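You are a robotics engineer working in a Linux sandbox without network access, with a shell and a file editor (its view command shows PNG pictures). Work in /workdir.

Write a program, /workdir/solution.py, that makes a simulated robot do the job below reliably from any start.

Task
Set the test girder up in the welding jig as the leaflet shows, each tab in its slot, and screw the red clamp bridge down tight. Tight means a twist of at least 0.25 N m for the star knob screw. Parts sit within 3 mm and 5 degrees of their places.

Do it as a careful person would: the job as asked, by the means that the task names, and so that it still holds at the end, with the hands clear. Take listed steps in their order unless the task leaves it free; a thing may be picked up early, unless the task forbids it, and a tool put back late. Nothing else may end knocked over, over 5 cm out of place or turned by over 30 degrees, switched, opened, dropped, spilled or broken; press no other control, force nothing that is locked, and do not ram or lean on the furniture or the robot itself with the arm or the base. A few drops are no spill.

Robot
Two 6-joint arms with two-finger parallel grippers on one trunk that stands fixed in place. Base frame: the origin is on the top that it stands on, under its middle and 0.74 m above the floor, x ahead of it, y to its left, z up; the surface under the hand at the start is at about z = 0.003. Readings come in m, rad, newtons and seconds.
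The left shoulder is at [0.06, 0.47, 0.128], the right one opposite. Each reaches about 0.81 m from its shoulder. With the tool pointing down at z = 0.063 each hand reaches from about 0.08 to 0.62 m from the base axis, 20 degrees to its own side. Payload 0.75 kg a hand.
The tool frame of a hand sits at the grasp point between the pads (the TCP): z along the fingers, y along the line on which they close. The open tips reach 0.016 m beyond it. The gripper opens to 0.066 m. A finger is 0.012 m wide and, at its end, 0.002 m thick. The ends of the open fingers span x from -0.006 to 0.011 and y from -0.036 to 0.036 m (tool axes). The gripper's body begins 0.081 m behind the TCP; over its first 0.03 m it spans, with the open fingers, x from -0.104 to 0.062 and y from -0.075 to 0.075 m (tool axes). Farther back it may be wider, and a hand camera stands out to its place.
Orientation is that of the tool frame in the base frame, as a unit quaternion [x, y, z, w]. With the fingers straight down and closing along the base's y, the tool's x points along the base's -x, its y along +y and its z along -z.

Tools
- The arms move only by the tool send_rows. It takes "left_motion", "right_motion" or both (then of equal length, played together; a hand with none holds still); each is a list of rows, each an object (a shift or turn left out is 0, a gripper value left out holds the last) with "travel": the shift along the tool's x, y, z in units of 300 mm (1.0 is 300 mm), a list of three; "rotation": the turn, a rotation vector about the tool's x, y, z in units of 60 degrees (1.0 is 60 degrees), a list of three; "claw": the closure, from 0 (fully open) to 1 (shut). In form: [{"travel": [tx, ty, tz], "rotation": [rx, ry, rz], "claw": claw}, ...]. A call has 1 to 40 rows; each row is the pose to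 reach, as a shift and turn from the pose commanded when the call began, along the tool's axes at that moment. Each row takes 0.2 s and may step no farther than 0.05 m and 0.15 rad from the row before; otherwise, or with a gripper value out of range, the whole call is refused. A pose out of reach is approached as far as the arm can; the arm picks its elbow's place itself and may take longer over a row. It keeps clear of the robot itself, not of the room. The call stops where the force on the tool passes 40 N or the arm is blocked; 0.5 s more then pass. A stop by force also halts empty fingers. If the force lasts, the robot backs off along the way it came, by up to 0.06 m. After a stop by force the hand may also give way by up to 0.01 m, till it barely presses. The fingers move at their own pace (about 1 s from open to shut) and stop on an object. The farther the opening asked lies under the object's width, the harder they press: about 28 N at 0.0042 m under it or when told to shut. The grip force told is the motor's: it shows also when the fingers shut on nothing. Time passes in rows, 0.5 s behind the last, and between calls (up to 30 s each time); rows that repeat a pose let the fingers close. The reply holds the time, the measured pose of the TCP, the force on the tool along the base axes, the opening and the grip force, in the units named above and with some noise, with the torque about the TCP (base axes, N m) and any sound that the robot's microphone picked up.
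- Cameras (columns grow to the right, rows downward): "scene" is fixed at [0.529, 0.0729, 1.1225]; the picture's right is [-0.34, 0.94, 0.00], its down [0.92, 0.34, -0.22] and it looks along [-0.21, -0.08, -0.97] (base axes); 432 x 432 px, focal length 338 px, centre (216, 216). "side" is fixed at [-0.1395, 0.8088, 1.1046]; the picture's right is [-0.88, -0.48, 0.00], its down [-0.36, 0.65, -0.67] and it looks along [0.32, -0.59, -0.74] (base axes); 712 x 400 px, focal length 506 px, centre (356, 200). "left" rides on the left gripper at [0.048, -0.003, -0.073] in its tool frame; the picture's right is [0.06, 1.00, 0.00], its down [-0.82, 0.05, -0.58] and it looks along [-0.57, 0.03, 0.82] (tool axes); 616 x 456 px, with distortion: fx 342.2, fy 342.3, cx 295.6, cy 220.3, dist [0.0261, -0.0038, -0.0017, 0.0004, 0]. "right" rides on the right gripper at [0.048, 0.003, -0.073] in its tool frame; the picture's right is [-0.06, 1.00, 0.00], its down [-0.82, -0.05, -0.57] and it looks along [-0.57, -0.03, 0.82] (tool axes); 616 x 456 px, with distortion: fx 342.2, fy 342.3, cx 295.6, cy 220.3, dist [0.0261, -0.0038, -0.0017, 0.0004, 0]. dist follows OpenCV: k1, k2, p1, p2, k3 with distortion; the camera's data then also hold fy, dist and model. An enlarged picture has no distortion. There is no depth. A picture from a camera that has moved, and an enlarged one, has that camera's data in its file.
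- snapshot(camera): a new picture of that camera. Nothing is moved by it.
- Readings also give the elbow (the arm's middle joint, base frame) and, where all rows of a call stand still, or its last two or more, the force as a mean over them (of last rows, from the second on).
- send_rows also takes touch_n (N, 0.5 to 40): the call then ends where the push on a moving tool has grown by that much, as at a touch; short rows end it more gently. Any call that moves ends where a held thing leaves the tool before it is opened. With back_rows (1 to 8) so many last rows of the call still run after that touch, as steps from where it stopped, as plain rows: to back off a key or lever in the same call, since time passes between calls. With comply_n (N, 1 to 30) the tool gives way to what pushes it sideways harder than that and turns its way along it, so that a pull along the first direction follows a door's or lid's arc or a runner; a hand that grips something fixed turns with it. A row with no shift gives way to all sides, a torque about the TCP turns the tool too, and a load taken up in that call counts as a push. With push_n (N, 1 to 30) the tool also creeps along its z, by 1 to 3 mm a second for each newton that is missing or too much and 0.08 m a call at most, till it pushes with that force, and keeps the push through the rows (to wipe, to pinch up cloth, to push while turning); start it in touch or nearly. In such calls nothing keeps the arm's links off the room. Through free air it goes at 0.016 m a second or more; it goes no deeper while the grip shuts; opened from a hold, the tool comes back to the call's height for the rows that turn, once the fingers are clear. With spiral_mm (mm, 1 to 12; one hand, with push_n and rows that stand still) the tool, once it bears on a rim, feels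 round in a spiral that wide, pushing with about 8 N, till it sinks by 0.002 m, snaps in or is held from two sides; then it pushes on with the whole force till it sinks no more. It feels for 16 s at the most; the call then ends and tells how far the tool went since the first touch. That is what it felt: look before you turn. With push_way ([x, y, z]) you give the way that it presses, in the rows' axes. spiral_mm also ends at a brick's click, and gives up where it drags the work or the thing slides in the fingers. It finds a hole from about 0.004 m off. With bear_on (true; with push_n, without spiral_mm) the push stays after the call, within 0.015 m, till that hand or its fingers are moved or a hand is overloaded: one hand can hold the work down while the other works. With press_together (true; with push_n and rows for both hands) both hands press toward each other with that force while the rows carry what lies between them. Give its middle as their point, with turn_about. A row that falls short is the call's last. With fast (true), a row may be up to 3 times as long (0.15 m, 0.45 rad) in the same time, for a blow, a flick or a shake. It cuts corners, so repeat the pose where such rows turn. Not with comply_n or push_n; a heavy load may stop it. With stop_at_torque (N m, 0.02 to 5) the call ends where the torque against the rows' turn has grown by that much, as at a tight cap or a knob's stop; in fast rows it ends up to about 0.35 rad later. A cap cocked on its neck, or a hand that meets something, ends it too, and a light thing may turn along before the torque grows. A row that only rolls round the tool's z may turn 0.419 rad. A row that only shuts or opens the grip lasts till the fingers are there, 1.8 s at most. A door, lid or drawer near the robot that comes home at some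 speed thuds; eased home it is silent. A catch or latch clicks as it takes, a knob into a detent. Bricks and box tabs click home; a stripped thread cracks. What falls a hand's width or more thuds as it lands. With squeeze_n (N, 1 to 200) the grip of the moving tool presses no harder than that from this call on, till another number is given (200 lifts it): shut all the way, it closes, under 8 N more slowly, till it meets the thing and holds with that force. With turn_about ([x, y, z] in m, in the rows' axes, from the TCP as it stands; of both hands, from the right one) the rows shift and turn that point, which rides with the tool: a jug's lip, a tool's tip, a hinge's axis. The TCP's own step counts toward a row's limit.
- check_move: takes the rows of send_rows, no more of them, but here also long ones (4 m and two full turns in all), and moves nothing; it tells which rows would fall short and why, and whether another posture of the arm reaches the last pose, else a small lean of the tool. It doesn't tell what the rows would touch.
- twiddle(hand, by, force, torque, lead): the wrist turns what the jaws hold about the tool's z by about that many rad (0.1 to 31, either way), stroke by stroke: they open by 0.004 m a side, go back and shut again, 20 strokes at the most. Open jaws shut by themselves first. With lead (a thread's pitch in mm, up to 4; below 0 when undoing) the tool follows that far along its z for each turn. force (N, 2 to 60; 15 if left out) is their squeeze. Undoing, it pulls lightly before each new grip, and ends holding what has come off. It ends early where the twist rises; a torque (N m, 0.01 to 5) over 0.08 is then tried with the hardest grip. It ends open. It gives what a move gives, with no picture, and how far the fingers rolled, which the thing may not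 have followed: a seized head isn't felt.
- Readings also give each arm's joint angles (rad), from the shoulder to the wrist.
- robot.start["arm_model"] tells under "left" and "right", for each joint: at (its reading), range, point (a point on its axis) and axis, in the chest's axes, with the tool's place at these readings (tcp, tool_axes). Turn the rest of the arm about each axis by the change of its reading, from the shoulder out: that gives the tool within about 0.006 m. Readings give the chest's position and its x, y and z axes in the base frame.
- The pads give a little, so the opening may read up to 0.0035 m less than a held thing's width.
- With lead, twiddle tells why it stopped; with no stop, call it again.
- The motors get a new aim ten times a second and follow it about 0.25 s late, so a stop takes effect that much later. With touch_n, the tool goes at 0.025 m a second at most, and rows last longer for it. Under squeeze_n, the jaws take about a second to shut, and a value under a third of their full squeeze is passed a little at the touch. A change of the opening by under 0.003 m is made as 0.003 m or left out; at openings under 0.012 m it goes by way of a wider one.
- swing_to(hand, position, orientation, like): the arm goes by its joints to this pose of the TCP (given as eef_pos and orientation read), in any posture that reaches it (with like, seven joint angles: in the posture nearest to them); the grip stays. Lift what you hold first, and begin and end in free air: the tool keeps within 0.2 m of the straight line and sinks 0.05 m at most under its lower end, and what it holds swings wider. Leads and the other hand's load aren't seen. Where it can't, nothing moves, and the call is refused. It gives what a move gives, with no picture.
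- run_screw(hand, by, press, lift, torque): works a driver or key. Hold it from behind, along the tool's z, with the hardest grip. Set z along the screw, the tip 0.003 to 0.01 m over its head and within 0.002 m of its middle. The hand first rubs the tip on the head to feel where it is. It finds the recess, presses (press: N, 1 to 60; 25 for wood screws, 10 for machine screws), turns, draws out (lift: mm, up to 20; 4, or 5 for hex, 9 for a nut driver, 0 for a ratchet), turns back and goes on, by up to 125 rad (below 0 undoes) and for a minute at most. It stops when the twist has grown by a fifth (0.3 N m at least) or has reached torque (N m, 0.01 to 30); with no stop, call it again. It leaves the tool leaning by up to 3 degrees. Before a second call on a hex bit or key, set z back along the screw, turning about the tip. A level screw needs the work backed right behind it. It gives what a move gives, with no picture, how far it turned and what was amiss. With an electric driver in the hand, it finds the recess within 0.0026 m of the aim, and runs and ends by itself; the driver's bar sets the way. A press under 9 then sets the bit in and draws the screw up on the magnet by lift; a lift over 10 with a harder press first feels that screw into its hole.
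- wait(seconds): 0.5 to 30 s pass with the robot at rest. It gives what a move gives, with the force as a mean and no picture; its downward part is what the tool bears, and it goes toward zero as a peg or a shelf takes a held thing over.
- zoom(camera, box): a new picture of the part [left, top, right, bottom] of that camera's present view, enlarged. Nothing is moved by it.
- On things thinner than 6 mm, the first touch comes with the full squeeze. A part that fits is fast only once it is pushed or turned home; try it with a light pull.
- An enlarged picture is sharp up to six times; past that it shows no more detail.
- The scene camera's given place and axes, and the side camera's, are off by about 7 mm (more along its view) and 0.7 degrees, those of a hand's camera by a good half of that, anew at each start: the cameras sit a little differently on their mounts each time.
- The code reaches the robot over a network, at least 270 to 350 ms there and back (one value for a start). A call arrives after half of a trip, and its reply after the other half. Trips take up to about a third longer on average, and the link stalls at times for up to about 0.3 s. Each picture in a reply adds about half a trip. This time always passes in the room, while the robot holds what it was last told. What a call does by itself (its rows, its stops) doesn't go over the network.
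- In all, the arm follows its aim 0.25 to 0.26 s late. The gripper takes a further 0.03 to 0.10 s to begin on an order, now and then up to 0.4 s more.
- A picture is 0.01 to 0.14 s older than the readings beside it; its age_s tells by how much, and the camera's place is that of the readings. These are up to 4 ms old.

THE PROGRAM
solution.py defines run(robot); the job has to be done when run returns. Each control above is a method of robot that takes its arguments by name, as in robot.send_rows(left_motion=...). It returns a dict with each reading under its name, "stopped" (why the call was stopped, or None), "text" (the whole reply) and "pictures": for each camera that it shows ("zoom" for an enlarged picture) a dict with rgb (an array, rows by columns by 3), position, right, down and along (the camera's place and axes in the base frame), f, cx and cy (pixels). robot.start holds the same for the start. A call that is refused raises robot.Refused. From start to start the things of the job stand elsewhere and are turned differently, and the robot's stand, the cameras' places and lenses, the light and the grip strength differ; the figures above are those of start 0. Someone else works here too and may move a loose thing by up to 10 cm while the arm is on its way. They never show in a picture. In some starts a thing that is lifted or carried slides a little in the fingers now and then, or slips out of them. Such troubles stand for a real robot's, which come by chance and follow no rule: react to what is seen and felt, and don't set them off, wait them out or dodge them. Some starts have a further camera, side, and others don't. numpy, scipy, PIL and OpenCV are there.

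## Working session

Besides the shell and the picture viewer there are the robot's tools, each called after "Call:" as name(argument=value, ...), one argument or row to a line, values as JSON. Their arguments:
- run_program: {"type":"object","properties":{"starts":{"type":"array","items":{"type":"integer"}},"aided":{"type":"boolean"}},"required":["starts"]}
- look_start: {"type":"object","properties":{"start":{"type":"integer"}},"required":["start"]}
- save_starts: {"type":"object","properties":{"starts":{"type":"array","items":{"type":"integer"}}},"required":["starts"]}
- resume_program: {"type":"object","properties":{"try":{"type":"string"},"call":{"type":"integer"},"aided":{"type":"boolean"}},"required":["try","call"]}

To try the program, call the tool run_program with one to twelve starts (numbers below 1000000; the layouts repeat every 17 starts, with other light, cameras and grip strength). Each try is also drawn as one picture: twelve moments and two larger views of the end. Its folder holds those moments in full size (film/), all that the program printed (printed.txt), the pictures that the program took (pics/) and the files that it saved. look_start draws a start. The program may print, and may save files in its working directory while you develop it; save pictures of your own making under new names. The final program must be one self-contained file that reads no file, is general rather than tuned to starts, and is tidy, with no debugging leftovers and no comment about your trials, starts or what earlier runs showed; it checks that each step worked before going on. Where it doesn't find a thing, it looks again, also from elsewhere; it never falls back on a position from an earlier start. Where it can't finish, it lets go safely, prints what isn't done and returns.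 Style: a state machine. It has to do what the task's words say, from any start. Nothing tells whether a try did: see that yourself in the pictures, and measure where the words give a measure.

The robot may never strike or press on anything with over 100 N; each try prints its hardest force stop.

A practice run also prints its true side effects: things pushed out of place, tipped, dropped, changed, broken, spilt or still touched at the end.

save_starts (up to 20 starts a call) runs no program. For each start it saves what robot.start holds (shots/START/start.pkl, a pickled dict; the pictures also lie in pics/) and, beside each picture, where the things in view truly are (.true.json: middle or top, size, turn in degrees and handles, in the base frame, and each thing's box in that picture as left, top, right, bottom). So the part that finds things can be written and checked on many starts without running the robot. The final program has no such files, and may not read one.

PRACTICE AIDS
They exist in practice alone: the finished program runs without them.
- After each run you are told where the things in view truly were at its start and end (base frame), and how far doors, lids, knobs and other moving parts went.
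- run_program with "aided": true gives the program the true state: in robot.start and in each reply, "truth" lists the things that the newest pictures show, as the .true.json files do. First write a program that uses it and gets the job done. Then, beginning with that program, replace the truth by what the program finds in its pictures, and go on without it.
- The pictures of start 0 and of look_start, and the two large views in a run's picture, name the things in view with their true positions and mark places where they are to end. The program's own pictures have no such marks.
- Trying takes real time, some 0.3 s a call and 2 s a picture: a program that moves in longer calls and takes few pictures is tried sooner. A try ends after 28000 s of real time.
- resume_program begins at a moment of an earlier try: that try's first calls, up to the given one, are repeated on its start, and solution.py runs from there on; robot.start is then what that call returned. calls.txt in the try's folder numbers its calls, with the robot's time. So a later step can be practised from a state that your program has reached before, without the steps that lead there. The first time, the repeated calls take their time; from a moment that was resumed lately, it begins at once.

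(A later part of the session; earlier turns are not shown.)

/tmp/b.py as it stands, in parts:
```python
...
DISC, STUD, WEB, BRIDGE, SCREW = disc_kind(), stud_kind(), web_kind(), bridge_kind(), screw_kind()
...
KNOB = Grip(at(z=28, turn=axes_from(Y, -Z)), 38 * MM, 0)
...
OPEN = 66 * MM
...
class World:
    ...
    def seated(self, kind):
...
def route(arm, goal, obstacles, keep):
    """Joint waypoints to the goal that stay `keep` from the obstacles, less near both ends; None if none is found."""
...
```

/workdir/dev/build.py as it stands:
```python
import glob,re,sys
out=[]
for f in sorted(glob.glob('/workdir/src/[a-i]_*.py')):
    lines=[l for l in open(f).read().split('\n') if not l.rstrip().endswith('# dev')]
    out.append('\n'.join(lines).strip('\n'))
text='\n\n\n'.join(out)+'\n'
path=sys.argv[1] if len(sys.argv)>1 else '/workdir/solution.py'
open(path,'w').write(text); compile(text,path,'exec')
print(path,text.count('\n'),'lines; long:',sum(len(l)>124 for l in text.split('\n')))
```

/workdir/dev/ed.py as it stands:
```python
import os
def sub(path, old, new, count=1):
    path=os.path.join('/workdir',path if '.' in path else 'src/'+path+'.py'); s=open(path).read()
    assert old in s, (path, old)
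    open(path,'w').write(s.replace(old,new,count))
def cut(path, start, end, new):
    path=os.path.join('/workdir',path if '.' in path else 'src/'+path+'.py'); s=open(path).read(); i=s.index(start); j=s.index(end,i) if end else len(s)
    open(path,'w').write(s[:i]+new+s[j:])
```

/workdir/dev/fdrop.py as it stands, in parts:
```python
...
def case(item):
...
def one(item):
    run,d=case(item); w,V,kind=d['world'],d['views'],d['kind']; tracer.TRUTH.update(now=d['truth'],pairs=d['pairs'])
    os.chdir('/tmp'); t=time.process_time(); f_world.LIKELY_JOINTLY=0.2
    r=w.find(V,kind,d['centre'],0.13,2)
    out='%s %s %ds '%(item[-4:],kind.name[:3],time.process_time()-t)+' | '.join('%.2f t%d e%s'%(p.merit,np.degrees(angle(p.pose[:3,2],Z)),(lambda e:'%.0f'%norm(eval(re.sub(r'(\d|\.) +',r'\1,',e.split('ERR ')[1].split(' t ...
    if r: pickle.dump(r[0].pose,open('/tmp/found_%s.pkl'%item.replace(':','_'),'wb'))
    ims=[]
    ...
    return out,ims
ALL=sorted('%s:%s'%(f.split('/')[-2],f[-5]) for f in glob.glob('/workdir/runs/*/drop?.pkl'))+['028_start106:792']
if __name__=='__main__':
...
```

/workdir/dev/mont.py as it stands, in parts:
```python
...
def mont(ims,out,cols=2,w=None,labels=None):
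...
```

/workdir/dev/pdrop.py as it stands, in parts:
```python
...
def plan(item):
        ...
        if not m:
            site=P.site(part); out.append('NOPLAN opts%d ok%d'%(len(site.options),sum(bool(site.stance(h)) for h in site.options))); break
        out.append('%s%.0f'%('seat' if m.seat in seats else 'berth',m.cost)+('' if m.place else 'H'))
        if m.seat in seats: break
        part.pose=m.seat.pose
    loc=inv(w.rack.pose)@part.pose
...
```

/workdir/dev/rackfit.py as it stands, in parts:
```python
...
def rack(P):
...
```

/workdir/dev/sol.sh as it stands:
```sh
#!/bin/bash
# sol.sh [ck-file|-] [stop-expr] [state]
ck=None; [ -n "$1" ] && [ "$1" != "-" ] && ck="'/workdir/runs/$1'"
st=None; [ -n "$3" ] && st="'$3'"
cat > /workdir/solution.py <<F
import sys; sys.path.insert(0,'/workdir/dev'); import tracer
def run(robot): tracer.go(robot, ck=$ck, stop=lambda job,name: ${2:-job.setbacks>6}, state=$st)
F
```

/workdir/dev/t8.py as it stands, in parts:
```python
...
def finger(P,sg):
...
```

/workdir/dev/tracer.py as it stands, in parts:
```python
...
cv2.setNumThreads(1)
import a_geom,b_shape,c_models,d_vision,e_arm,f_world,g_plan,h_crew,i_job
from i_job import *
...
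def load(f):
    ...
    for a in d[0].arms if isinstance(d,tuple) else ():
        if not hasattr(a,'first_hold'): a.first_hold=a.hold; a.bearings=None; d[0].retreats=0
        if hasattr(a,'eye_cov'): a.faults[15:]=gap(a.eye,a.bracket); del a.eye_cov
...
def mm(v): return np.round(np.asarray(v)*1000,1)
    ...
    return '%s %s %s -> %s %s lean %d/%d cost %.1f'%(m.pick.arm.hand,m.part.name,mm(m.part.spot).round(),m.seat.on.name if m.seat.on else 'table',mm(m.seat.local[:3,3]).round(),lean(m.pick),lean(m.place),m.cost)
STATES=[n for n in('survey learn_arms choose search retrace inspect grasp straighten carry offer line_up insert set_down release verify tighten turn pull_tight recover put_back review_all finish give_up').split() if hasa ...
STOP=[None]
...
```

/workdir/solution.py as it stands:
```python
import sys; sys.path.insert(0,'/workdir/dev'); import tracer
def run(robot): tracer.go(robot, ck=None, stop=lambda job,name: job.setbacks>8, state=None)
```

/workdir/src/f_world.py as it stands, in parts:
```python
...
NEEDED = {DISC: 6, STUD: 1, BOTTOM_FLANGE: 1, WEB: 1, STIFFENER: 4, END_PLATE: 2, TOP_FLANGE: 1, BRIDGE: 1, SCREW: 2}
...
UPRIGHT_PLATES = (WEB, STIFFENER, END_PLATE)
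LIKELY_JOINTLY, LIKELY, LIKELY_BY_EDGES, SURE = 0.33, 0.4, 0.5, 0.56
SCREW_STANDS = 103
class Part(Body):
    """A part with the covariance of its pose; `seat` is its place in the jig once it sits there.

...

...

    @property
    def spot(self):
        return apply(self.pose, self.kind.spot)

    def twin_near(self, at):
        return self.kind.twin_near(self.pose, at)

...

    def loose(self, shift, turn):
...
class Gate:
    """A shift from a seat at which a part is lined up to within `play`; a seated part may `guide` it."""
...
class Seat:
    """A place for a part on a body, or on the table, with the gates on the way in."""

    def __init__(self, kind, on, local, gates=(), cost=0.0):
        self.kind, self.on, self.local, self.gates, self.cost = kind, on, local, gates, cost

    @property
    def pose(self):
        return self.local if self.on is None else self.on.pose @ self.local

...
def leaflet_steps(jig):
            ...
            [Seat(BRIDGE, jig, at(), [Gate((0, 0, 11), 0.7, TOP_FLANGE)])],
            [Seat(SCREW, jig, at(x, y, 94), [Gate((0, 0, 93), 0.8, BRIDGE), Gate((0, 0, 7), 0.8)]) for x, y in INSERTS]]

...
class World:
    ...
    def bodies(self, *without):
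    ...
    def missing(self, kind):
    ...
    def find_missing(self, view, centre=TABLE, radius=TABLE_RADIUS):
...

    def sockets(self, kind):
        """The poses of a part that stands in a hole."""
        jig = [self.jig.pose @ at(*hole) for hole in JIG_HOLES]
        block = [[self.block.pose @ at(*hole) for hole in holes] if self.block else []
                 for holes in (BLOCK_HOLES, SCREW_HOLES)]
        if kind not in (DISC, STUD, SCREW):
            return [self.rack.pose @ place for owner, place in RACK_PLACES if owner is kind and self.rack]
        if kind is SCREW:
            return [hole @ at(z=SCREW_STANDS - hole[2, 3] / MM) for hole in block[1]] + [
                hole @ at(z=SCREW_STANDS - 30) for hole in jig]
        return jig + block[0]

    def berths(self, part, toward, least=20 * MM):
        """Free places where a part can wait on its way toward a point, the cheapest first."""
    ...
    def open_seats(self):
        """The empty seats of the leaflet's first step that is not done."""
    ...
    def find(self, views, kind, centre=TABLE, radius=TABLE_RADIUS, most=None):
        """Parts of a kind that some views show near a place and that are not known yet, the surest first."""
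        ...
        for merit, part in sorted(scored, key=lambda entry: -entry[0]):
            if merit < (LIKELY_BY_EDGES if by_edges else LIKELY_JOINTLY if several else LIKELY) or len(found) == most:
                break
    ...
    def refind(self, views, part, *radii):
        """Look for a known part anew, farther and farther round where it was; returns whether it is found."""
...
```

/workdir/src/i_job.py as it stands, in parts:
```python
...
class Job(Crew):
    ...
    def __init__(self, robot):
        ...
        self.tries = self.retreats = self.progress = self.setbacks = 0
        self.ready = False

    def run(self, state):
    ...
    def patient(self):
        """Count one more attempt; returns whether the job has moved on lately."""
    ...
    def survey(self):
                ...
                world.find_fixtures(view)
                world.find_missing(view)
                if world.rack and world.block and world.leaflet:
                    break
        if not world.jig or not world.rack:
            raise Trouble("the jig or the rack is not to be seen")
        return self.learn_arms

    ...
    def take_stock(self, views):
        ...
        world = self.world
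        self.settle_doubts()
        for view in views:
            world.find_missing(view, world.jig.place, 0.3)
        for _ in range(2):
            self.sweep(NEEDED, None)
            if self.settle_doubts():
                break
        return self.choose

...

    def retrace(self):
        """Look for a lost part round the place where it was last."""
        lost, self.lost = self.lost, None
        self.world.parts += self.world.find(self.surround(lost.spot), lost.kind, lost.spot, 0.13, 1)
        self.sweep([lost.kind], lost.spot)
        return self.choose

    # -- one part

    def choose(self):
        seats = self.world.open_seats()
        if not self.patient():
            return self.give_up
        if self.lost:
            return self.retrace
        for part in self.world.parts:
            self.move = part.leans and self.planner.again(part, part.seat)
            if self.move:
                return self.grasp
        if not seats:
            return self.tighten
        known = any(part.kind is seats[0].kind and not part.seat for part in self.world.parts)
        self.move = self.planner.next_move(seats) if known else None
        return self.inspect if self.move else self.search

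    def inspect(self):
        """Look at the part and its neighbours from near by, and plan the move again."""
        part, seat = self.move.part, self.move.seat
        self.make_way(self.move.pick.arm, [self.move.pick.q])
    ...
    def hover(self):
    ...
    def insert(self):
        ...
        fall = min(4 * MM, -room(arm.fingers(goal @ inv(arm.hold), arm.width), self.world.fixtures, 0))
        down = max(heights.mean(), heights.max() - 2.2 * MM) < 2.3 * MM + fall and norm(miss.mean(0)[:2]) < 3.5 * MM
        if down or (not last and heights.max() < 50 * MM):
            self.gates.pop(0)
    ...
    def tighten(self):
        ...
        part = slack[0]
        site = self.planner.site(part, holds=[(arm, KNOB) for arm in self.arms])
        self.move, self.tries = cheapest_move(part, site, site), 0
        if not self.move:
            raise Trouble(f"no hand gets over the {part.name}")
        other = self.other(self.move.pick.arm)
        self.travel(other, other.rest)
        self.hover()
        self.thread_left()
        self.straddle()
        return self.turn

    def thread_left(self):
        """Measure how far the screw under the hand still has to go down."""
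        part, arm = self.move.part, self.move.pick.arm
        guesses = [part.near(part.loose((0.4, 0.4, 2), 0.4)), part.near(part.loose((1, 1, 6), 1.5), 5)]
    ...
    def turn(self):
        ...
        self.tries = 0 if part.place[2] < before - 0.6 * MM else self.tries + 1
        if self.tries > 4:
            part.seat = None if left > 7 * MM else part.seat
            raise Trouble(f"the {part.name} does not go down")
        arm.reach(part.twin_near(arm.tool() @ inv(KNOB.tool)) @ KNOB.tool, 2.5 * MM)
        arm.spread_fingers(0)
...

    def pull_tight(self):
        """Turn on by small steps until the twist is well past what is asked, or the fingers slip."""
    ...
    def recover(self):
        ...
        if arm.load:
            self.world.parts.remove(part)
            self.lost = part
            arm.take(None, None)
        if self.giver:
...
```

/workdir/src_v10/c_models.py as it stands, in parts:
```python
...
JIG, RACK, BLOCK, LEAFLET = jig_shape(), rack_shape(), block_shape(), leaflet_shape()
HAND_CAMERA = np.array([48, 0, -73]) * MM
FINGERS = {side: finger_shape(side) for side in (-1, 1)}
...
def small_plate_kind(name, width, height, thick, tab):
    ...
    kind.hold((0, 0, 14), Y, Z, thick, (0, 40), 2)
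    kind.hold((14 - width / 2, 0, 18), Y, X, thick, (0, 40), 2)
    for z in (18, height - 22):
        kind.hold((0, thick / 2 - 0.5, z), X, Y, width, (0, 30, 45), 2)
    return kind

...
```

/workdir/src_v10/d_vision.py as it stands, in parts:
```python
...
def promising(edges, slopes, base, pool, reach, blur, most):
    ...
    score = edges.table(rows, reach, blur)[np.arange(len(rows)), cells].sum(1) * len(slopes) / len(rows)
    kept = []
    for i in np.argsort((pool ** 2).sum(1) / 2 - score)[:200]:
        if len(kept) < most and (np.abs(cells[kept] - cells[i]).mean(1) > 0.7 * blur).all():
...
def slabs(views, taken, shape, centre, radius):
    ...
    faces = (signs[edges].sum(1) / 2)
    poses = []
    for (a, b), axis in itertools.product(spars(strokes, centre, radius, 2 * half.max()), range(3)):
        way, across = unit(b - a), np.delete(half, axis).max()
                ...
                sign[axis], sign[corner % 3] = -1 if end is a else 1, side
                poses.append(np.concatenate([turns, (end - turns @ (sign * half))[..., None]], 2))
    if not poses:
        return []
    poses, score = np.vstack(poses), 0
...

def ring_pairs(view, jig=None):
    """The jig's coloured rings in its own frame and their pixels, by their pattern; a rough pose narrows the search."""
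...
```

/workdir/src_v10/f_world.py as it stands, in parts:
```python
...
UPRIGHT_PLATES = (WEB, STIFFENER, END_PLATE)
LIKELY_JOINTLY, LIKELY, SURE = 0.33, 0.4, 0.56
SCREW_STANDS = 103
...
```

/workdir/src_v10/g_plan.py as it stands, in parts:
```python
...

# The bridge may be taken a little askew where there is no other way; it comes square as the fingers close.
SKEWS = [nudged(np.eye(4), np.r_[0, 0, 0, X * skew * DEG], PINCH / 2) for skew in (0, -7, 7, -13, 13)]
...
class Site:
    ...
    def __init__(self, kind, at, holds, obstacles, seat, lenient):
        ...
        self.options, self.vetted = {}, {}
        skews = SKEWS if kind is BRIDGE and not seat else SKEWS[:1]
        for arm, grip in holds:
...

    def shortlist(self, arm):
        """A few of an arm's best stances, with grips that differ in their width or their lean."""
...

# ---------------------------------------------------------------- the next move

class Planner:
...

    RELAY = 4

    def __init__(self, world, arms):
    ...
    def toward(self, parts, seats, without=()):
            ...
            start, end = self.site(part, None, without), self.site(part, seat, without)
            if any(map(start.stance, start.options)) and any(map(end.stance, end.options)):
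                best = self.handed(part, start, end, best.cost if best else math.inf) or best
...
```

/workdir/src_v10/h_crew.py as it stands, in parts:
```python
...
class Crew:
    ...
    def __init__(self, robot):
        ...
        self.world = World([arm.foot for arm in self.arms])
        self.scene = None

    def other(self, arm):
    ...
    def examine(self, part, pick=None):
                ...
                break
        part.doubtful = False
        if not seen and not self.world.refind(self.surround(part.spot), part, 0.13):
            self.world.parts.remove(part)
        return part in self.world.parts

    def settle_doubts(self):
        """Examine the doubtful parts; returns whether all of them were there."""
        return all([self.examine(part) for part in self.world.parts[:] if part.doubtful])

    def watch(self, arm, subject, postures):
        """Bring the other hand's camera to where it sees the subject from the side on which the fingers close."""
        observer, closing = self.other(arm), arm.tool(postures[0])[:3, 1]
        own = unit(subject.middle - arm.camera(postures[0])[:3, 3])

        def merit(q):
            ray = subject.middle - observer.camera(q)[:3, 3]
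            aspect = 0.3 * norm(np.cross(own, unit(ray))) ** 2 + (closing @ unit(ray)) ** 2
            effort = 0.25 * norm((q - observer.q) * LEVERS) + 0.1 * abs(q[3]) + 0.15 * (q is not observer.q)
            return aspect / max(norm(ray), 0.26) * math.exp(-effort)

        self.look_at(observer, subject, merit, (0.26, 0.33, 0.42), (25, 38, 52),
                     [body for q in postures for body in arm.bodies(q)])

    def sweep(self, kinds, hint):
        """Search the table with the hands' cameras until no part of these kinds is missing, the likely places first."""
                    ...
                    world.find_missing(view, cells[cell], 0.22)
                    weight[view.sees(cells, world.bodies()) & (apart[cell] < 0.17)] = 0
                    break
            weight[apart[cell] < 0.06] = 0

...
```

View /tmp/s.png

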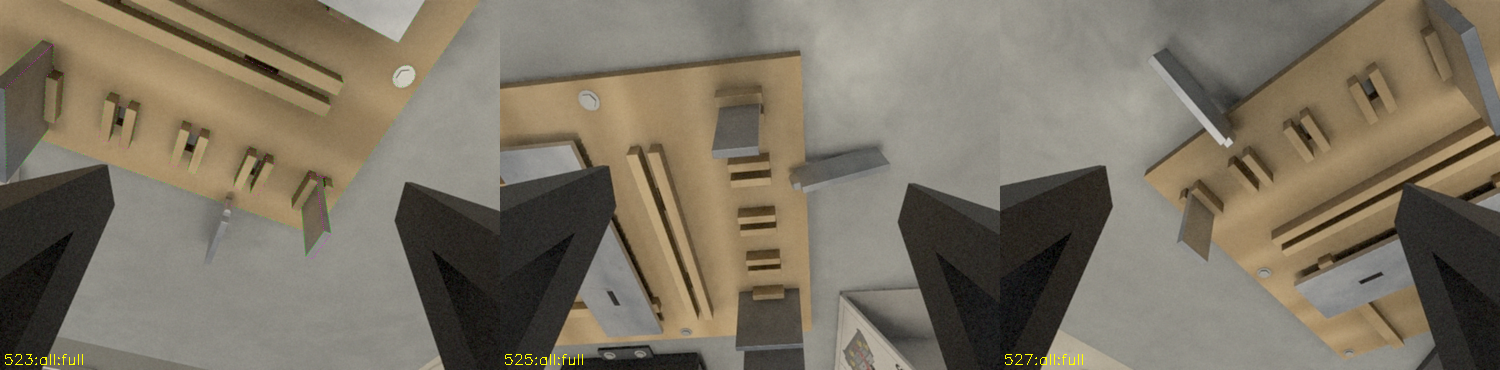

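```bash
cd /workdir/dev; sed -i "s/+\['028_start106:792'\]/+['028_start106:792','030_start35:527']/" fdrop.py; cat > t51.py <<'E'
from fdrop import *
import d_vision
ims=[]
for item,true in (('030_start35:527',None),('029_start22:5',None)):
    run,d=case(item); w,V,kind=d['world'],d['views'],d['kind']
    others=w.bodies(); taken=[explained(v,others) for v in V]
    S=[Strokes(v,t,d['centre']) for v,t in zip(V,taken)]
    sp=spars(S,d['centre'],0.13,0.06)
    G=slabs(V,taken,kind.shape,d['centre'],0.13)
    for g in G:
        p=Part(kind,g,None); p.cov=p.loose(1.5,3); f=align(V,[p],others,p.spot,p.cov); p.pose=f.moved(p.pose)
        print(item,mm(p.spot).round(),np.round(p.pose[2,:3],2),'%.2f sup %.2f'%(credit(V,p,others,taken),f.support),['%.2f'%credit([v],p,others,[t]) for v,t in zip(V,taken)])
    for v,s in zip(V,S):
        im=cv2.resize((np.clip(v.rgb/255,0,1)**0.7*255)[:,:,::-1].astype(np.uint8),None,fx=3,fy=3)
        for r in s.rays:
            a,b=(v.project(v.eye+r)*3+1).astype(int); cv2.line(im,tuple(a),tuple(b),(0,255,255),1)
        for e in sp[:30]:
            a,b=(v.project(e)*3+1).astype(int); cv2.line(im,tuple(a),tuple(b),(0,0,255),1)
        p=Part(kind,G[0],None)
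        for q in v.project(apply(p.pose,p.shape.hull))*3+1: cv2.circle(im,tuple(q.astype(int)),2,(255,0,0),-1)
        c=v.project(d['centre']*(1,1,0.3)+(0.03 if '527' in item else -0.03,0,0))*3; h=250; c=np.clip(c,h,(im.shape[1]-h,im.shape[0]-h)).astype(int)
        ims.append(im[c[1]-h:c[1]+h,c[0]-h:c[0]+h])
mont(ims,'/tmp/s.png',3,None,None)
E
python t51.py
```

```text
030_start35:527 [526. 556.  18.] [ 0.91 -0.37 -0.2 ] 0.25 sup 0.41 ['0.11', '0.26', '0.17']
030_start35:527 [527. 551.  18.] [-0.98  0.02 -0.2 ] 0.48 sup 0.51 ['0.34', '0.52', '0.63']
030_start35:527 [527. 551.  18.] [ 0.98 -0.01 -0.2 ] 0.48 sup 0.51 ['0.34', '0.53', '0.61']
030_start35:527 [526. 550.  13.] [0.95 0.22 0.2 ] 0.16 sup 0.36 ['0.03', '0.10', '0.28']
030_start35:527 [528. 544.  21.] [-0.81 -0.55 -0.2 ] 0.23 sup 0.30 ['0.07', '0.05', '0.29']
030_start35:527 [526. 542.  16.] [-0.83  0.52  0.19] 0.17 sup 0.22 ['0.02', '0.19', '0.17']
030_start35:527 [526. 553.  13.] [0.98 0.02 0.2 ] 0.15 sup 0.41 ['0.02', '0.10', '0.21']
030_start35:527 [525. 554.  23.] [-0.91  0.37 -0.18] 0.14 sup 0.37 ['0.02', '0.17', '0.13']
029_start22:5 [389. 370.  28.] [-0.92 -0.39 -0.02] 0.00 sup 0.18 ['0.00', '0.00', '0.00']
029_start22:5 [387. 381.  30.] [-0.91 -0.42 -0.01] 0.00 sup 0.42 ['0.00', '0.00', '0.00']
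029_start22:5 [388. 390.  28.] [-0.92 -0.39 -0.03] 0.02 sup 0.06 ['0.00', '0.04', '0.00']
029_start22:5 [388. 358.  28.] [ 0.94  0.35 -0.01] 0.02 sup 0.23 ['0.01', '0.03', '0.00']
029_start22:5 [379. 375.  28.] [ 0.8  -0.6   0.02] 0.00 sup 0.48 ['0.00', '0.00', '0.00']
029_start22:5 [386. 381.  34.] [ 0.87  0.49 -0.  ] 0.32 sup 0.64 ['0.18', '0.07', '0.00']
029_start22:5 [386. 374.  34.] [ 0.87  0.49 -0.  ] 0.16 sup 0.63 ['0.00', '0.10', '0.00']
029_start22:5 [378. 383.  26.] [-0.82  0.57 -0.04] 0.05 sup 0.42 ['0.00', '0.00', '0.03']
```

View /tmp/s.png

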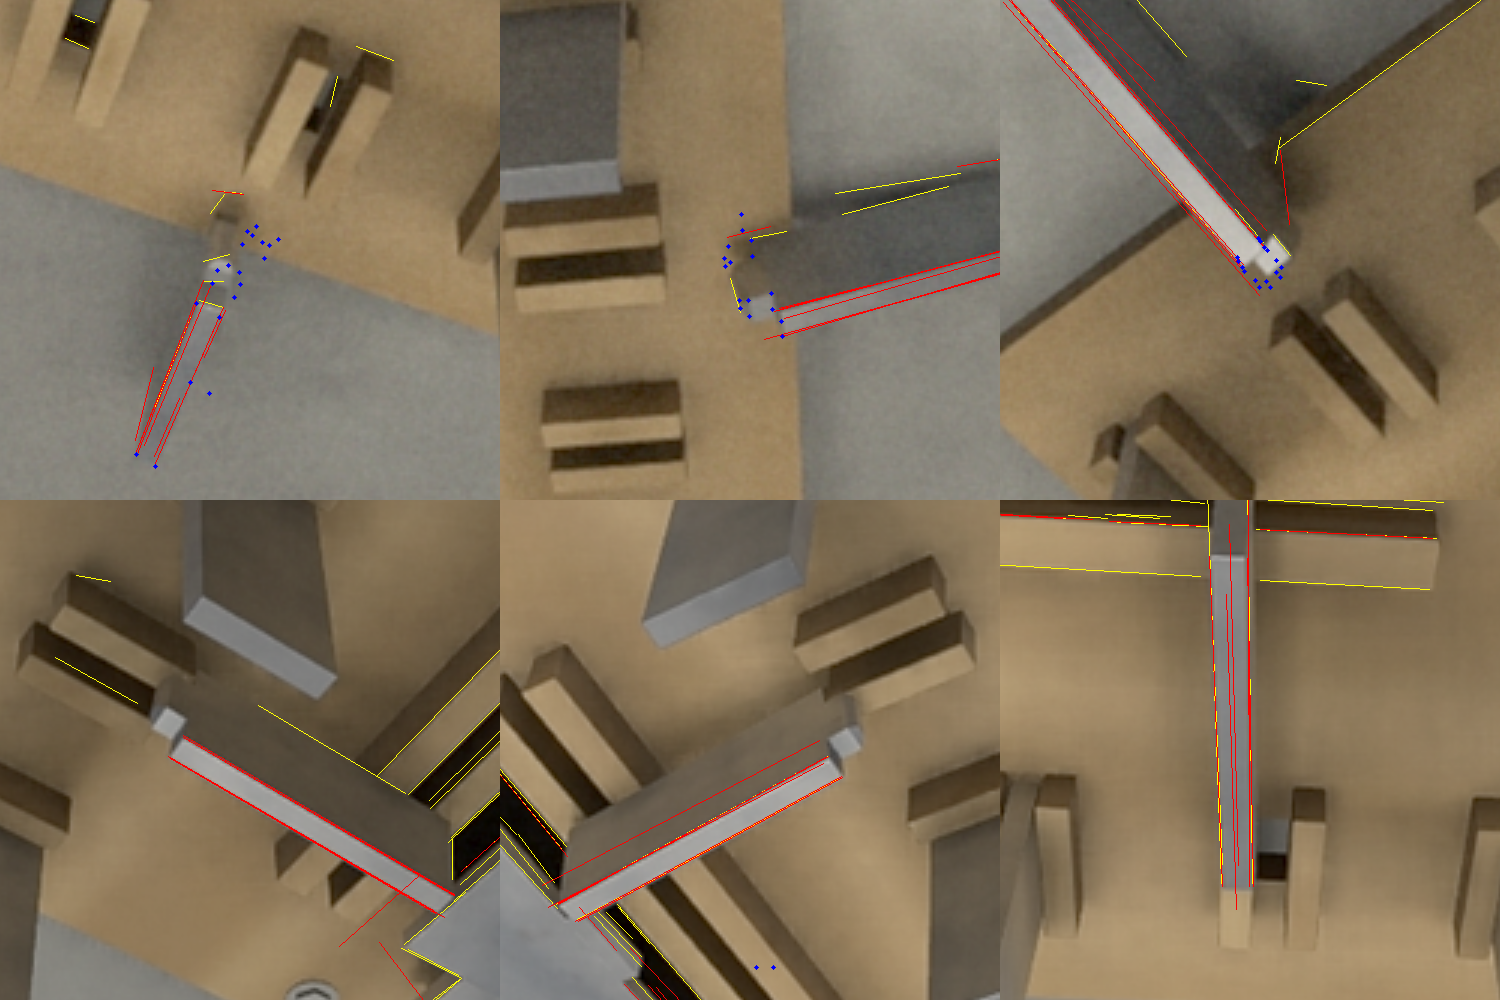

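```bash
cd /workdir; python - <<'E'
import sys; sys.path.insert(0,'dev')
from ed import *
# 1 tightening without the lift
cut('i_job','''        site = self.planner.site(part, holds=[(arm, KNOB) for arm in self.arms])''','''    def thread_left(self):''','''        site = self.planner.site(part, holds=[(arm, KNOB) for arm in self.arms])
        if not site.options:
            raise Trouble(f"no hand gets over the {part.name}")
        hold = min(site.options, key=lambda hold: site.options[hold][0].cost + part.failures.count(hold))
        stance = site.options[hold][0]
        stance.opening, stance.back = OPEN, 18 * MM
        self.move, self.tries = Move(part, stance, stance, part.seat, 0), 0
        stance.arm.spread_fingers(OPEN)
        other = self.other(stance.arm)
        self.travel(other, other.rest)
        self.hover()
        return self.turn

''')
sub('i_job','''        if self.tries > 4:
            part.seat = None if left > 7 * MM else part.seat
            raise Trouble(f"the {part.name} does not go down")
''','''        if self.tries > 4:
            return self.reseat if left > 7 * MM else self.recover
''')
sub('i_job','''    def pull_tight(self):''','''    def reseat(self):
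        """Take out a screw whose thread does not catch, to put it in anew."""
        part, pick = self.move.part, self.move.pick
        pick.arm.reach(pick.arm.tool() @ pose(-Z * pick.back), 10 * MM)
        part.seat, self.move = None, self.planner.again(part, part.seat)
        return self.grasp if self.move and self.patient() else self.choose

    def pull_tight(self):''')
# 2 a screw on the rim of its hole
sub('f_world','''    """A place for a part on a body, or on the table, with the gates on the way in."""

    def __init__(self, kind, on, local, gates=(), cost=0.0):
        self.kind, self.on, self.local, self.gates, self.cost = kind, on, local, gates, cost
''','''    """A place for a part on a body, or on the table, with the gates on the way in.

    A part that stands higher than `proud` over it has not gone in.
    """

    def __init__(self, kind, on, local, gates=(), cost=0.0, proud=2.3):
        self.kind, self.on, self.local, self.gates, self.cost, self.proud = kind, on, local, gates, cost, proud * MM
''')
sub('f_world','''[Gate((0, 0, 93), 0.8, BRIDGE), Gate((0, 0, 7), 0.8)]) for x, y in INSERTS]]''','''[Gate((0, 0, 93), 0.8, BRIDGE), Gate((0, 0, 6), 0.6)], proud=0.9)
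             for x, y in INSERTS]]''')
sub('i_job','''        down = max(heights.mean(), heights.max() - 2.2 * MM) < 2.3 * MM + fall and norm(miss.mean(0)[:2]) < 3.5 * MM
        if down or (not last and heights.max() < 50 * MM):''','''        down = max(heights.mean(), heights.max() - 2.2 * MM) < self.move.seat.proud + fall
        if (down and norm(miss.mean(0)[:2]) < 3.5 * MM) or (not last and heights.max() < 50 * MM):''')
sub('h_crew','''        own = unit(subject.middle - arm.camera(postures[0])[:3, 3])

        def merit(q):
            ray = subject.middle - observer.camera(q)[:3, 3]
            aspect = 0.3 * norm(np.cross(own, unit(ray))) ** 2 + (closing @ unit(ray)) ** 2
            effort = 0.25 * norm((q - observer.q) * LEVERS) + 0.1 * abs(q[3]) + 0.15 * (q is not observer.q)
            return aspect / max(norm(ray), 0.26) * math.exp(-effort)
''','''        own = unit(subject.middle - arm.camera(postures[0])[:3, 3])
        toe = apply(subject.pose, subject.toes).mean(0, keepdims=True)
        hiders = [part for part in self.world.parts if part.seat and arm.load.kind is SCREW]

        def merit(q):
            eye = observer.camera(q)[:3, 3]
            ray = subject.middle - eye
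            aspect = 0.3 * norm(np.cross(own, unit(ray))) ** 2 + (closing @ unit(ray)) ** 2
            effort = 0.25 * norm((q - observer.q) * LEVERS) + 0.1 * abs(q[3]) + 0.15 * (q is not observer.q)
            hidden = any(part.hides(eye, toe, 3 * MM)[0] for part in hiders)
            return aspect / max(norm(ray), 0.26) * math.exp(-effort - 2 * hidden)
''')
# 3 parts that sit in a seat without counting as seated
cut('f_world','    def sockets(self, kind):','    def berths(self','''    def sockets(self, kind):
        """The poses of a part that stands in a hole, a stand or a seat."""
        jig = [self.jig.pose @ at(*hole) for hole in JIG_HOLES]
        block = [[self.block.pose @ at(*hole) for hole in holes] if self.block else []
                 for holes in (BLOCK_HOLES, SCREW_HOLES)]
        if kind in (DISC, STUD):
            return jig + block[0]
        seats = [seat.pose for seat in self.open_seats() if seat.kind is kind]
        if kind is SCREW:
            return seats + [hole @ at(z=SCREW_STANDS - hole[2, 3] / MM) for hole in block[1] + jig]
        return seats + [self.rack.pose @ place for owner, place in RACK_PLACES if owner is kind and self.rack]

''')
E
grep -n "SCREW_STANDS" src/*.py
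```

```text
src/f_world.py:9:SCREW_STANDS = 103
src/f_world.py:223:            return seats + [hole @ at(z=SCREW_STANDS - hole[2, 3] / MM) for hole in block[1] + jig]
src/f_world.py:233:            seats += [Seat(kind, self.block, at(x, y, SCREW_STANDS), [Gate((0, 0, 44), 0.8)]) for x, y, _ in SCREW_HOLES]
```

```bash
cd /workdir; python - <<'E'
import sys; sys.path.insert(0,'dev')
from ed import *
cut('d_vision','''    kept = []
    for i in np.argsort(-score)[:600]:''','''def ring_pairs''','''    kept, left = [], np.argsort(-score)
    left = left[corners[left, :, 2].min(1) > -5 * MM][:6000]
    while len(left) and len(kept) < 14:
        kept.append(left[0])
        near = np.linalg.norm(poses[..., 3] - poses[left[0], :, 3], axis=1) < 25 * MM
        alike = np.linalg.norm(corners[left, :, None] - corners[left[0]], axis=3).min(2).max(1) < 6 * MM
        left = left[~alike & ~(near[left] & (near[kept].sum() > 4))]
    return [np.vstack([poses[i], (0, 0, 0, 1)]) @ pose(-middle) for i in kept]


''')
sub('f_world','LIKELY_JOINTLY, LIKELY, LIKELY_BY_EDGES, SURE = 0.33, 0.4, 0.5, 0.56','LIKELY_JOINTLY, LIKELY, SURE = 0.33, 0.4, 0.56')
sub('f_world','if merit < (LIKELY_BY_EDGES if by_edges else LIKELY_JOINTLY if several else LIKELY) or len(found) == most:','if merit < (LIKELY_JOINTLY if several and not by_edges else LIKELY) or len(found) == most:')
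E
cd dev; sed -i 's/; f_world.LIKELY_JOINTLY=0.2/; f_world.LIKELY=0.3/' fdrop.py; time python fdrop.py
```

```text
19:0 sti 2s 0.75 t90 e1; 19:2 end 3s 0.61 t54 e0; 19:3 end 2s 0.79 t0 e0 | 0.60 t55 e1; 19:4 sti 2s 0.63 t99 e0; 19:5 sti 2s 0.77 t90 e1; 19:6 bot 2s 0.85 t0 e1; 19:8 top 2s 0.89 t0 e1; 22:0 end 2s 0.67 t104 e0 | 0.48 t43 e6; 22:1 sti 2s 0.77 t89 e1 | 0.34 t90 e100; 22:3 web 2s 0.69 t0 e1 | 0.36 t10 e5; 22:4 end 2s 0.78 t89 e0; 22:5 sti 13s 0.45 t89 e51 | 0.41 t7 e26; 22:6 sti 2s 0.79 t89 e1; 22:8 bot 2s 0.86 t0 e0 | 0.44 t24 e7; 24:0 sti 2s 0.71 t90 e1; 24:2 end 15s 0.68 t90 e0; 24:3 web 2s 0.73 t89 e1; 24:6 end 3s 0.68 t0 e1; 24:7 top 2s 0.75 t5 e1; 24:8 bot 2s 0.78 t179 e0; 30:0 end 2s 0.80 t67 e0; 30:2 end 2s 0.78 t83 e1 | 0.69 t69 e1; 30:3 web 19s 0.80 t7 e0 | 0.54 t3 e6; 30:5 sti 13s 0.78 t89 e0; 30:6 sti 12s 0.83 t12 e2 | 0.35 t29 e10; 30:7 top 2s 0.89 t179 e1; 30:8 bot 2s 0.90 t0 e0 | 0.33 t177 e56; :792 sti 2s 0.74 t22 e[326. 134.  35.]; :527 sti 14s 0.48 t101 e[527. 551.  18.] | 0.32 t91 e[371. 498.  42.]
real	1m23.008s
user	2m28.745s
sys	0m1.840s
```

```bash
cd /workdir; python - <<'E'
import sys; sys.path.insert(0,'dev')
from ed import *
cut('d_vision','''    kept, left = [], np.argsort(-score)''','''def ring_pairs''','''    order = np.argsort(-score)
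    order, kept = order[corners[order, :, 2].min(1) > -5 * MM], []
    leaders = order[np.sort(np.unique(np.array(sources)[order], return_index=True)[1])]
    for group, most in ((order[:600], 8), (leaders, 30)):
        for i in group:
            if len(kept) < most and all(np.linalg.norm(corners[i, :, None] - corners[k], axis=2).min(1).max() > 6 * MM
                                        for k in kept):
                kept.append(i)
    return [np.vstack([poses[i], (0, 0, 0, 1)]) @ pose(-middle) for i in kept]


''')
sub('d_vision','''    poses = []
    for (a, b), axis in itertools.product(spars(strokes, centre, radius, 2 * half.max()), range(3)):''','''    poses, sources = [], []
    for (number, (a, b)), axis in itertools.product(enumerate(spars(strokes, centre, radius, 2 * half.max())), range(3)):''')
sub('d_vision','''(end - turns @ (sign * half))[..., None]], 2))
''','''(end - turns @ (sign * half))[..., None]], 2))
                sources += [number] * len(turns)
''')
E
cd dev; time python fdrop.py
```

```text
19:0 sti 3s 0.75 t90 e1; 19:2 end 3s 0.61 t54 e0; 19:3 end 2s 0.79 t0 e0 | 0.61 t55 e1; 19:4 sti 2s 0.63 t99 e0; 19:5 sti 2s 0.77 t90 e1; 19:6 bot 3s 0.85 t0 e1 | 0.43 t24 e7; 19:8 top 3s 0.89 t0 e1 | 0.31 t178 e105; 22:0 end 3s 0.67 t104 e0 | 0.48 t43 e6; 22:1 sti 2s 0.77 t89 e1 | 0.34 t90 e100; 22:3 web 3s 0.69 t0 e1 | 0.36 t10 e5; 22:4 end 2s 0.78 t89 e0 | 0.55 t89 e0; 22:5 sti 2s 0.66 t82 e1 | 0.45 t89 e64; 22:6 sti 2s 0.79 t89 e1; 22:8 bot 4s 0.86 t0 e0 | 0.44 t24 e7; 24:0 sti 2s 0.71 t90 e1; 24:2 end 3s 0.68 t90 e0; 24:3 web 3s 0.73 t89 e1; 24:6 end 3s 0.68 t0 e1; 24:7 top 3s 0.75 t174 e1; 24:8 bot 3s 0.78 t179 e0; 30:0 end 2s 0.80 t67 e0 | 0.34 t134 e107; 30:2 end 2s 0.78 t83 e1 | 0.69 t69 e1; 30:3 web 3s 0.72 t7 e0 | 0.54 t3 e6; 30:5 sti 2s 0.78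 t89 e0 | 0.57 t88 e102; 30:6 sti 2s 0.83 t12 e2 | 0.40 t99 e109; 30:7 top 2s 0.89 t179 e1; 30:8 bot 3s 0.90 t0 e0; :792 sti 2s 0.74 t22 e[326. 134.  35.]; :527 sti 15s 0.48 t101 e[527. 551.  18.] | 0.32 t91 e[371. 498.  42.]
real	1m0.305s
user	1m42.582s
sys	0m1.885s
```

```bash
cd /workdir/dev; cat > t52.py <<'E'
from fdrop import *
item=[x for x in ALL if x.endswith(sys.argv[1])][0]
run,d=case(item); w,kind=d['world'],d['kind']; arms=d['arms']
part=Part(kind,pickle.load(open('/tmp/found_%s.pkl'%item.replace(':','_'),'rb')),None); w.parts.append(part)
print(np.round(part.pose,2)); obs=w.bodies(part)
print([(b.name,mm(part.distance(b,0.03))) for b in obs if part.distance(b,0.03)<0.03])
P=Planner(w,arms); site=P.site(part)
for (arm,grip),sts in site.options.items():
    s=sts[0]; f=arm.fingers(s.tool,grip.width)
    print(arm.hand,'w%.0f'%(grip.width*1000),mm(grip.tool[:3,3]).round(),np.round(s.tool[:3,2],2),'c%.1f'%s.cost,[(b.name,mm(room(f,[b],0.005))) for b in obs if room(f,[b],0.004)<min(0.004,room(f,[],1))],mm(room(f,[],1)).round(),s.arm_fits(s.tool,obs+[site.body]),s.way_out(site.body,obs,site.slack,0.001) if setattr(s,'opening',min(OPEN,grip.width+0.005)) is None else 0)
E
python t52.py 22:0
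```

```text
[[ 0.34  0.63  0.7   0.47]
 [ 0.61  0.42 -0.67  0.32]
 [-0.72  0.65 -0.24  0.04]
 [ 0.    0.    0.    1.  ]]
[('rack', np.float64(0.9)), ('leaflet', np.float64(-2.8)), ('end plate', np.float64(-0.6)), ('stiffener', np.float64(28.6))]
left w6 [ 7.  0. -4.] [ 0.75 -0.13 -0.65] c2.7 [('web', np.float64(-6.0))] 29.0 False None
left w6 [-4.  0. -2.] [ 0.7  -0.67 -0.24] c2.2 [('rack', np.float64(-2.4)), ('web', np.float64(-2.4)), ('stiffener', np.float64(-11.2)), ('stiffener', np.float64(3.9))] 11.0 False None
left w6 [-13.   0.   1.] [ 0.75 -0.13 -0.65] c3.4 [('web', np.float64(-5.3))] 29.0 False None
left w6 [-7.  0. -4.] [ 0.75 -0.13 -0.65] c2.7 [('web', np.float64(-6.0))] 29.0 False None
left w6 [ 4.  0. -2.] [ 0.7  -0.67 -0.24] c2.2 [('rack', np.float64(-2.4)), ('web', np.float64(-2.4)), ('stiffener', np.float64(-11.2)), ('stiffener', np.float64(3.9))] 11.0 False None
left w6 [13.  0.  1.] [ 0.75 -0.13 -0.65] c3.4 [('web', np.float64(-5.3))] 29.0 False None
left w6 [-32.   0.  11.] [ 0.71  0.03 -0.71] c2.3 [('end plate', np.float64(-7.7))] 40.0 False None
left w6 [-30.   0.  22.] [ 0.34  0.61 -0.72] c1.2 [('end plate', np.float64(-4.1))] 38.0 True None
left w6 [-30.   0.  14.] [ 0.34  0.61 -0.72] c2.0 [('end plate', np.float64(-6.1))] 38.0 True None
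left w6 [-27.   0.   5.] [ 0.71  0.03 -0.71] c2.0 [('web', np.float64(3.1)), ('end plate', np.float64(-5.8))] 40.0 True None
left w56 [  0. -13.  14.] [-0.63 -0.42 -0.65] c2.6 [('rack', np.float64(0.2)), ('end plate', np.float64(2.0))] 8.0 False None
left w56 [  0. -12.   7.] [-0.2  -0.7  -0.69] c1.6 [('rack', np.float64(0.1))] 10.0 False 0.045
left w56 [ 0. -9.  4.] [ 0.05 -0.77 -0.63] c1.8 [('rack', np.float64(-0.1)), ('stiffener', np.float64(2.3))] 10.0 False None
left w56 [  0. -15.  10.] [ 0.05 -0.77 -0.63] c2.3 [('rack', np.float64(-0.1))] 10.0 False None
left w56 [  0. -16.  14.] [-0.2  -0.7  -0.69] c1.5 [('rack', np.float64(0.1))] 10.0 False 0.045
left w56 [  0. -13.  22.] [-0.63 -0.42 -0.65] c2.1 [('rack', np.float64(0.2)), ('end plate', np.float64(1.5))] 8.0 False None
left w56 [  0. -13.  34.] [-0.63 -0.42 -0.65] c3.5 [('end plate', np.float64(0.8))] 3.0 False None
left w56 [  0. -12.  27.] [-0.2  -0.7  -0.69] c1.6 [('end plate', np.float64(-0.7))] 5.0 False None
left w56 [ 0. -9. 24.] [ 0.05 -0.77 -0.63] c1.9 [('end plate', np.float64(-1.5))] 5.0 False None
left w56 [  0. -15.  30.] [ 0.05 -0.77 -0.63] c2.3 [('end plate', np.float64(-0.7))] 5.0 False None
left w56 [  0. -16.  34.] [-0.2  -0.7  -0.69] c1.5 [('end plate', np.float64(0.2))] 5.0 False None
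left w56 [  0. -13.  42.] [-0.63 -0.42 -0.65] c3.3 [('end plate', np.float64(0.9))] 3.0 False None
```

```bash
cd /workdir; python - <<'E'
import sys; sys.path.insert(0,'dev')
from ed import *
# looking for lost parts
sub('h_crew','''        self.scene = None
''','''        self.scene, self.last_seen = None, {}
''')
sub('h_crew','''        part.doubtful = False
        if not seen and not self.world.refind(self.surround(part.spot), part, 0.13):
            self.world.parts.remove(part)
        return part in self.world.parts

    def settle_doubts(self):
        """Examine the doubtful parts; returns whether all of them were there."""
        return all([self.examine(part) for part in self.world.parts[:] if part.doubtful])
''','''        if not seen and not self.world.refind(self.surround(part.spot), part, 0.13):
            self.forget(part)
        part.doubtful = False
        return part in self.world.parts

    def forget(self, part):
        self.world.parts.remove(part)
        if not part.doubtful:
            self.last_seen[part.kind] = part.spot

    def settle_doubts(self):
        for part in [part for part in self.world.parts if part.doubtful]:
            self.examine(part)

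    def seek(self, kind):
        """Look for a missing part round the place where one of its kind was last, and then all over the table."""
        spot = self.last_seen.get(kind)
        if spot is not None and self.world.missing(kind):
            self.world.parts += self.world.find(self.surround(spot), kind, spot, 0.13, 1)
        self.sweep([kind], spot)
''')
sub('h_crew','''                    weight[view.sees(cells, world.bodies()) & (apart[cell] < 0.17)] = 0
''','''                    weight[view.sees(cells, world.bodies()) & (apart[cell] < 0.17)] = 0
                    self.settle_doubts()
''')
sub('i_job','''        for _ in range(2):
            self.sweep(NEEDED, None)
            if self.settle_doubts():
                break
        return self.choose''','''        self.settle_doubts()
        self.sweep(NEEDED, None)
        return self.choose''')
sub('i_job','''            world.find_missing(view)
        self.sweep([kind], None)
        return self.choose
''','''            world.find_missing(view)
            self.settle_doubts()
        self.seek(kind)
        self.searched = True
        return self.choose
''')
cut('i_job','''    def retrace(self):''','''    # -- one part''','''    def retrace(self):
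        kind, self.lost = self.lost, None
        self.seek(kind)
        return self.choose

    def shove(self):
        """Push a part that no grip suits, or that lies in the way, out of its tight place."""
        self.searched = False
        found = self.planner.next_shove(self.world.open_seats())
        if not found:
            return self.search
        part, stance, shift = found
        arm = stance.arm
        self.make_way(arm, [stance.q])
        arm.spread_fingers(0)
        self.travel(arm, arm.joints_for(shifted(stance.tool, Z * SHOVE_RISE)))
        self.sight(arm, part.spot)
        arm.poise(shifted(stance.tool, Z * 15 * MM), -Z, [PINCH], 1.2 * MM)
        if arm.advance(stance.tool, -Z, 0) < 3 * MM:
            arm.reach(shifted(arm.tool(), shift + unit(shift) * 3 * MM), 15 * MM, 0.004)
            part.pose = shifted(part.pose, shift)
        arm.reach(shifted(arm.tool(), Z * SHOVE_RISE - unit(shift) * 5 * MM), 10 * MM)
        part.doubtful = True
        self.examine(part)
        return self.choose

''')
sub('i_job','''        self.ready = False
''','''        self.ready = self.searched = False
''')
sub('i_job','''        self.move = self.planner.next_move(seats) if known else None
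        return self.inspect if self.move else self.search
''','''        self.move = self.planner.next_move(seats) if known else None
        if self.move:
            self.searched = False
            return self.inspect
        return self.shove if known and self.searched else self.search
''')
sub('i_job','''            self.world.parts.remove(part)
            self.lost = part
''','''            self.forget(part)
            self.lost = part.kind
''')
sub('g_plan','''    RELAY = 4
''','''    RELAY = 4
''')
sub('g_plan','''# ---------------------------------------------------------------- the next move
''','''# ---------------------------------------------------------------- pushing

SHOVE_RISE, SHUT = 50 * MM, Grip(np.eye(4), 0, 0)


def stance_behind(part, shift, arms, obstacles):
    """The cheapest stance of shut fingers from which they can push a part along by a shift, or None."""
    way, stances = unit(shift), []
    for side, lean, height in itertools.product((1, -1), (0, -25, 25), (2, 6, 12)):
        turn = axes_from(side * way, -Z) @ tipped(Y, lean)
        tool = first = pose(np.r_[part.middle[:2], part.bottom + (height + abs(lean) / 12) * MM] - turn @ FINGERTIPS, turn)
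        while min(finger.distance(part, 3 * MM) for finger in Arm.fingers(tool, 0)) < 2 * MM:
            tool = shifted(tool, -way * 2 * MM)
        path = [shifted(tool, step) for step in (Z * SHOVE_RISE, Z * 15 * MM, 0, shift / 2, shift, shift + Z * SHOVE_RISE)]
        if tool is not first and all(room(Arm.fingers(at, 0), obstacles, 1 * MM) > 0.5 * MM for at in path):
            joints = {arm: arm.solve(tool) for arm in arms}
            stances += [(Stance(arm, SHUT, np.eye(4), tool, q, height / 10 + abs(lean) / 20), path)
                        for arm, q in joints.items() if q is not None]
    stances.sort(key=lambda entry: entry[0].cost)
    return next((stance for stance, path in stances if all(stance.arm_fits(at, obstacles) for at in path)), None)


# ---------------------------------------------------------------- the next move
''')
open('src/g_plan.py','a').write('''
    def next_shove(self, seats):
        """A part that holds the job up, a stance behind it and the shift by which it is best pushed; or None."""
        wanted = [Body(seat.kind.shape, seat.pose) for seat in seats]
        parts = [part for part in self.world.parts if not part.seat and (
            part.kind is seats[0].kind or min(part.distance(body, 0.03) for body in wanted) < 0.03)]
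        for part in sorted(parts, key=lambda part: self.site(part).usable):
            obstacles, options = self.world.bodies(part), []
            for turn in range(0, 360, 20):
                shifts = list(itertools.takewhile(
                    lambda shift: room([Body(part.shape, shifted(part.pose, shift + Z * 4 * MM))], obstacles, 0) >= 0,
                    [tipped(Z, turn) @ X * length * MM for length in (7, 15, 25, 35, 50)]))
                stance = len(shifts) > 1 and stance_behind(part, shifts[-1], self.arms, obstacles)
                if stance:
                    there = self.site(part, Seat(part.kind, None, shifted(part.pose, shifts[-1])))
                    options.append((stance.cost - len(shifts) - 10 * there.usable, stance, shifts[-1]))
            if options:
                return part, *min(options, key=lambda option: option[0])[1:]
        return None
''')
sub('g_plan','''    def shortlist(self, arm):''','''    @property
    def usable(self):
        return any(map(self.stance, self.options))

    def shortlist(self, arm):''')
sub('g_plan','if any(map(start.stance, start.options)) and any(map(end.stance, end.options)):','if start.usable and end.usable:')
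sub('c_models','''HAND_CAMERA = np.array([48, 0, -73]) * MM''','''HAND_CAMERA, FINGERTIPS = np.array([48, 0, -73]) * MM, np.array([4, 0, 15.8]) * MM''')
sub('c_models','''    kind.hold((14 - width / 2, 0, 18), Y, X, thick, (0, 40), 2)
    for z in (18, height - 22):
''','''    for z in (18, height - 22):
        kind.hold((14 - width / 2, 0, z), Y, X, thick, (0, 40), 2)
''')
sub('g_plan','''# The bridge may be taken a little askew where there is no other way; it comes square as the fingers close.''','''# The bridge and fallen plates may be taken a little askew if need be; they come square as the fingers close.''')
sub('g_plan','''        skews = SKEWS if kind is BRIDGE and not seat else SKEWS[:1]''','''        skews = SKEWS if not seat and (kind is BRIDGE or (kind in UPRIGHT_PLATES and at[2, 2] < 0.95)) else SKEWS[:1]''')
sub('dev/tracer.py',"choose search retrace inspect","choose search shove reseat retrace inspect")
sub('dev/tracer.py',"        if not hasattr(a,'first_hold')","        d[0].__dict__.setdefault('last_seen',{}); d[0].__dict__.setdefault('searched',False)\n        if not hasattr(a,'first_hold')")
sub('dev/pdrop.py',"""sum(bool(site.stance(h)) for h in site.options))); break""","""sum(bool(site.stance(h)) for h in site.options)))
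            r=P.next_shove(seats)
            if not r: break
            out.append('shove %s %s'%(r[0] is part,mm(r[2]).round())); r[0].pose=shifted(r[0].pose,r[2]); continue""")
E
cd dev; time python pdrop.py 19:5 22:0 22:6 22:5 22:1 30:5 24:0
```

```text
19:5 sti t90 rack[ 104. -354.   32.] NOPLAN opts123 ok0 shove True [ 25. -43.   0.] seat10H 7s
22:0 end t104 rack[257. -81.  29.] NOPLAN opts27 ok0 shove True [-8. 13.  0.] seat11H 2s
22:6 sti t89 rack[  44. -232.   32.] NOPLAN opts48 ok0 1s
22:5 sti t82 rack[183.  60.  32.] seat15H 6s
22:1 sti t89 rack[ 120. -232.   32.] seat16H 5s
30:5 sti t89 rack[ 109. -150.   12.] seat18H 5s
24:0 sti t90 rack[194. 113.  22.] seat8 3s
real	0m17.184s
user	0m32.385s
sys	0m0.112s
```

```bash
cd /workdir; python dev/build.py /tmp/b.py; python -m pyflakes /tmp/b.py 2>&1 | head; cat > dev/t53.py <<'E'
from show import *
job,name,n=load(sorted(glob.glob('/workdir/runs/030_start34/ck/*tighten*'))[0])
w=job.world
for part in w.seated(SCREW):
    site=job.planner.site(part,holds=[(arm,KNOB) for arm in job.arms])
    for hold,o in site.options.items():
        s=o[0]; arm=s.arm; arm.width=OPEN; q=arm.joints_for(s.tool@pose(-Z*18*MM)); oth=job.other(arm); oth.q=oth.rest
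        r=route(arm,q,job.obstacles(arm),25*MM); print(arm.hand,'%.1f'%s.cost,np.round(q,2),r and len(r))
E
cd dev; python t53.py; cd ..; rm -rf runs/02[0-7]*/fit runs/01*/fit; df -h /workdir | tail -1; dev/sol.sh - "job.setbacks>8"
```

```text
/tmp/b.py 3295 lines; long: 2
python3.13: No module named pyflakes
left 2.7 [-1.05  0.73  0.65 -0.01  1.75  0.76] 2
right 2.9 [ 1.05  0.73  0.64  0.03  1.76 -1.78] 2
left 0.7 [-1.23  0.5   1.04 -0.01  1.58  0.33] 2
right 0.7 [ 1.22  0.51  1.03  0.02  1.6  -0.03] 2
/dev/vda        252G  5.5G   76G   7% /
```

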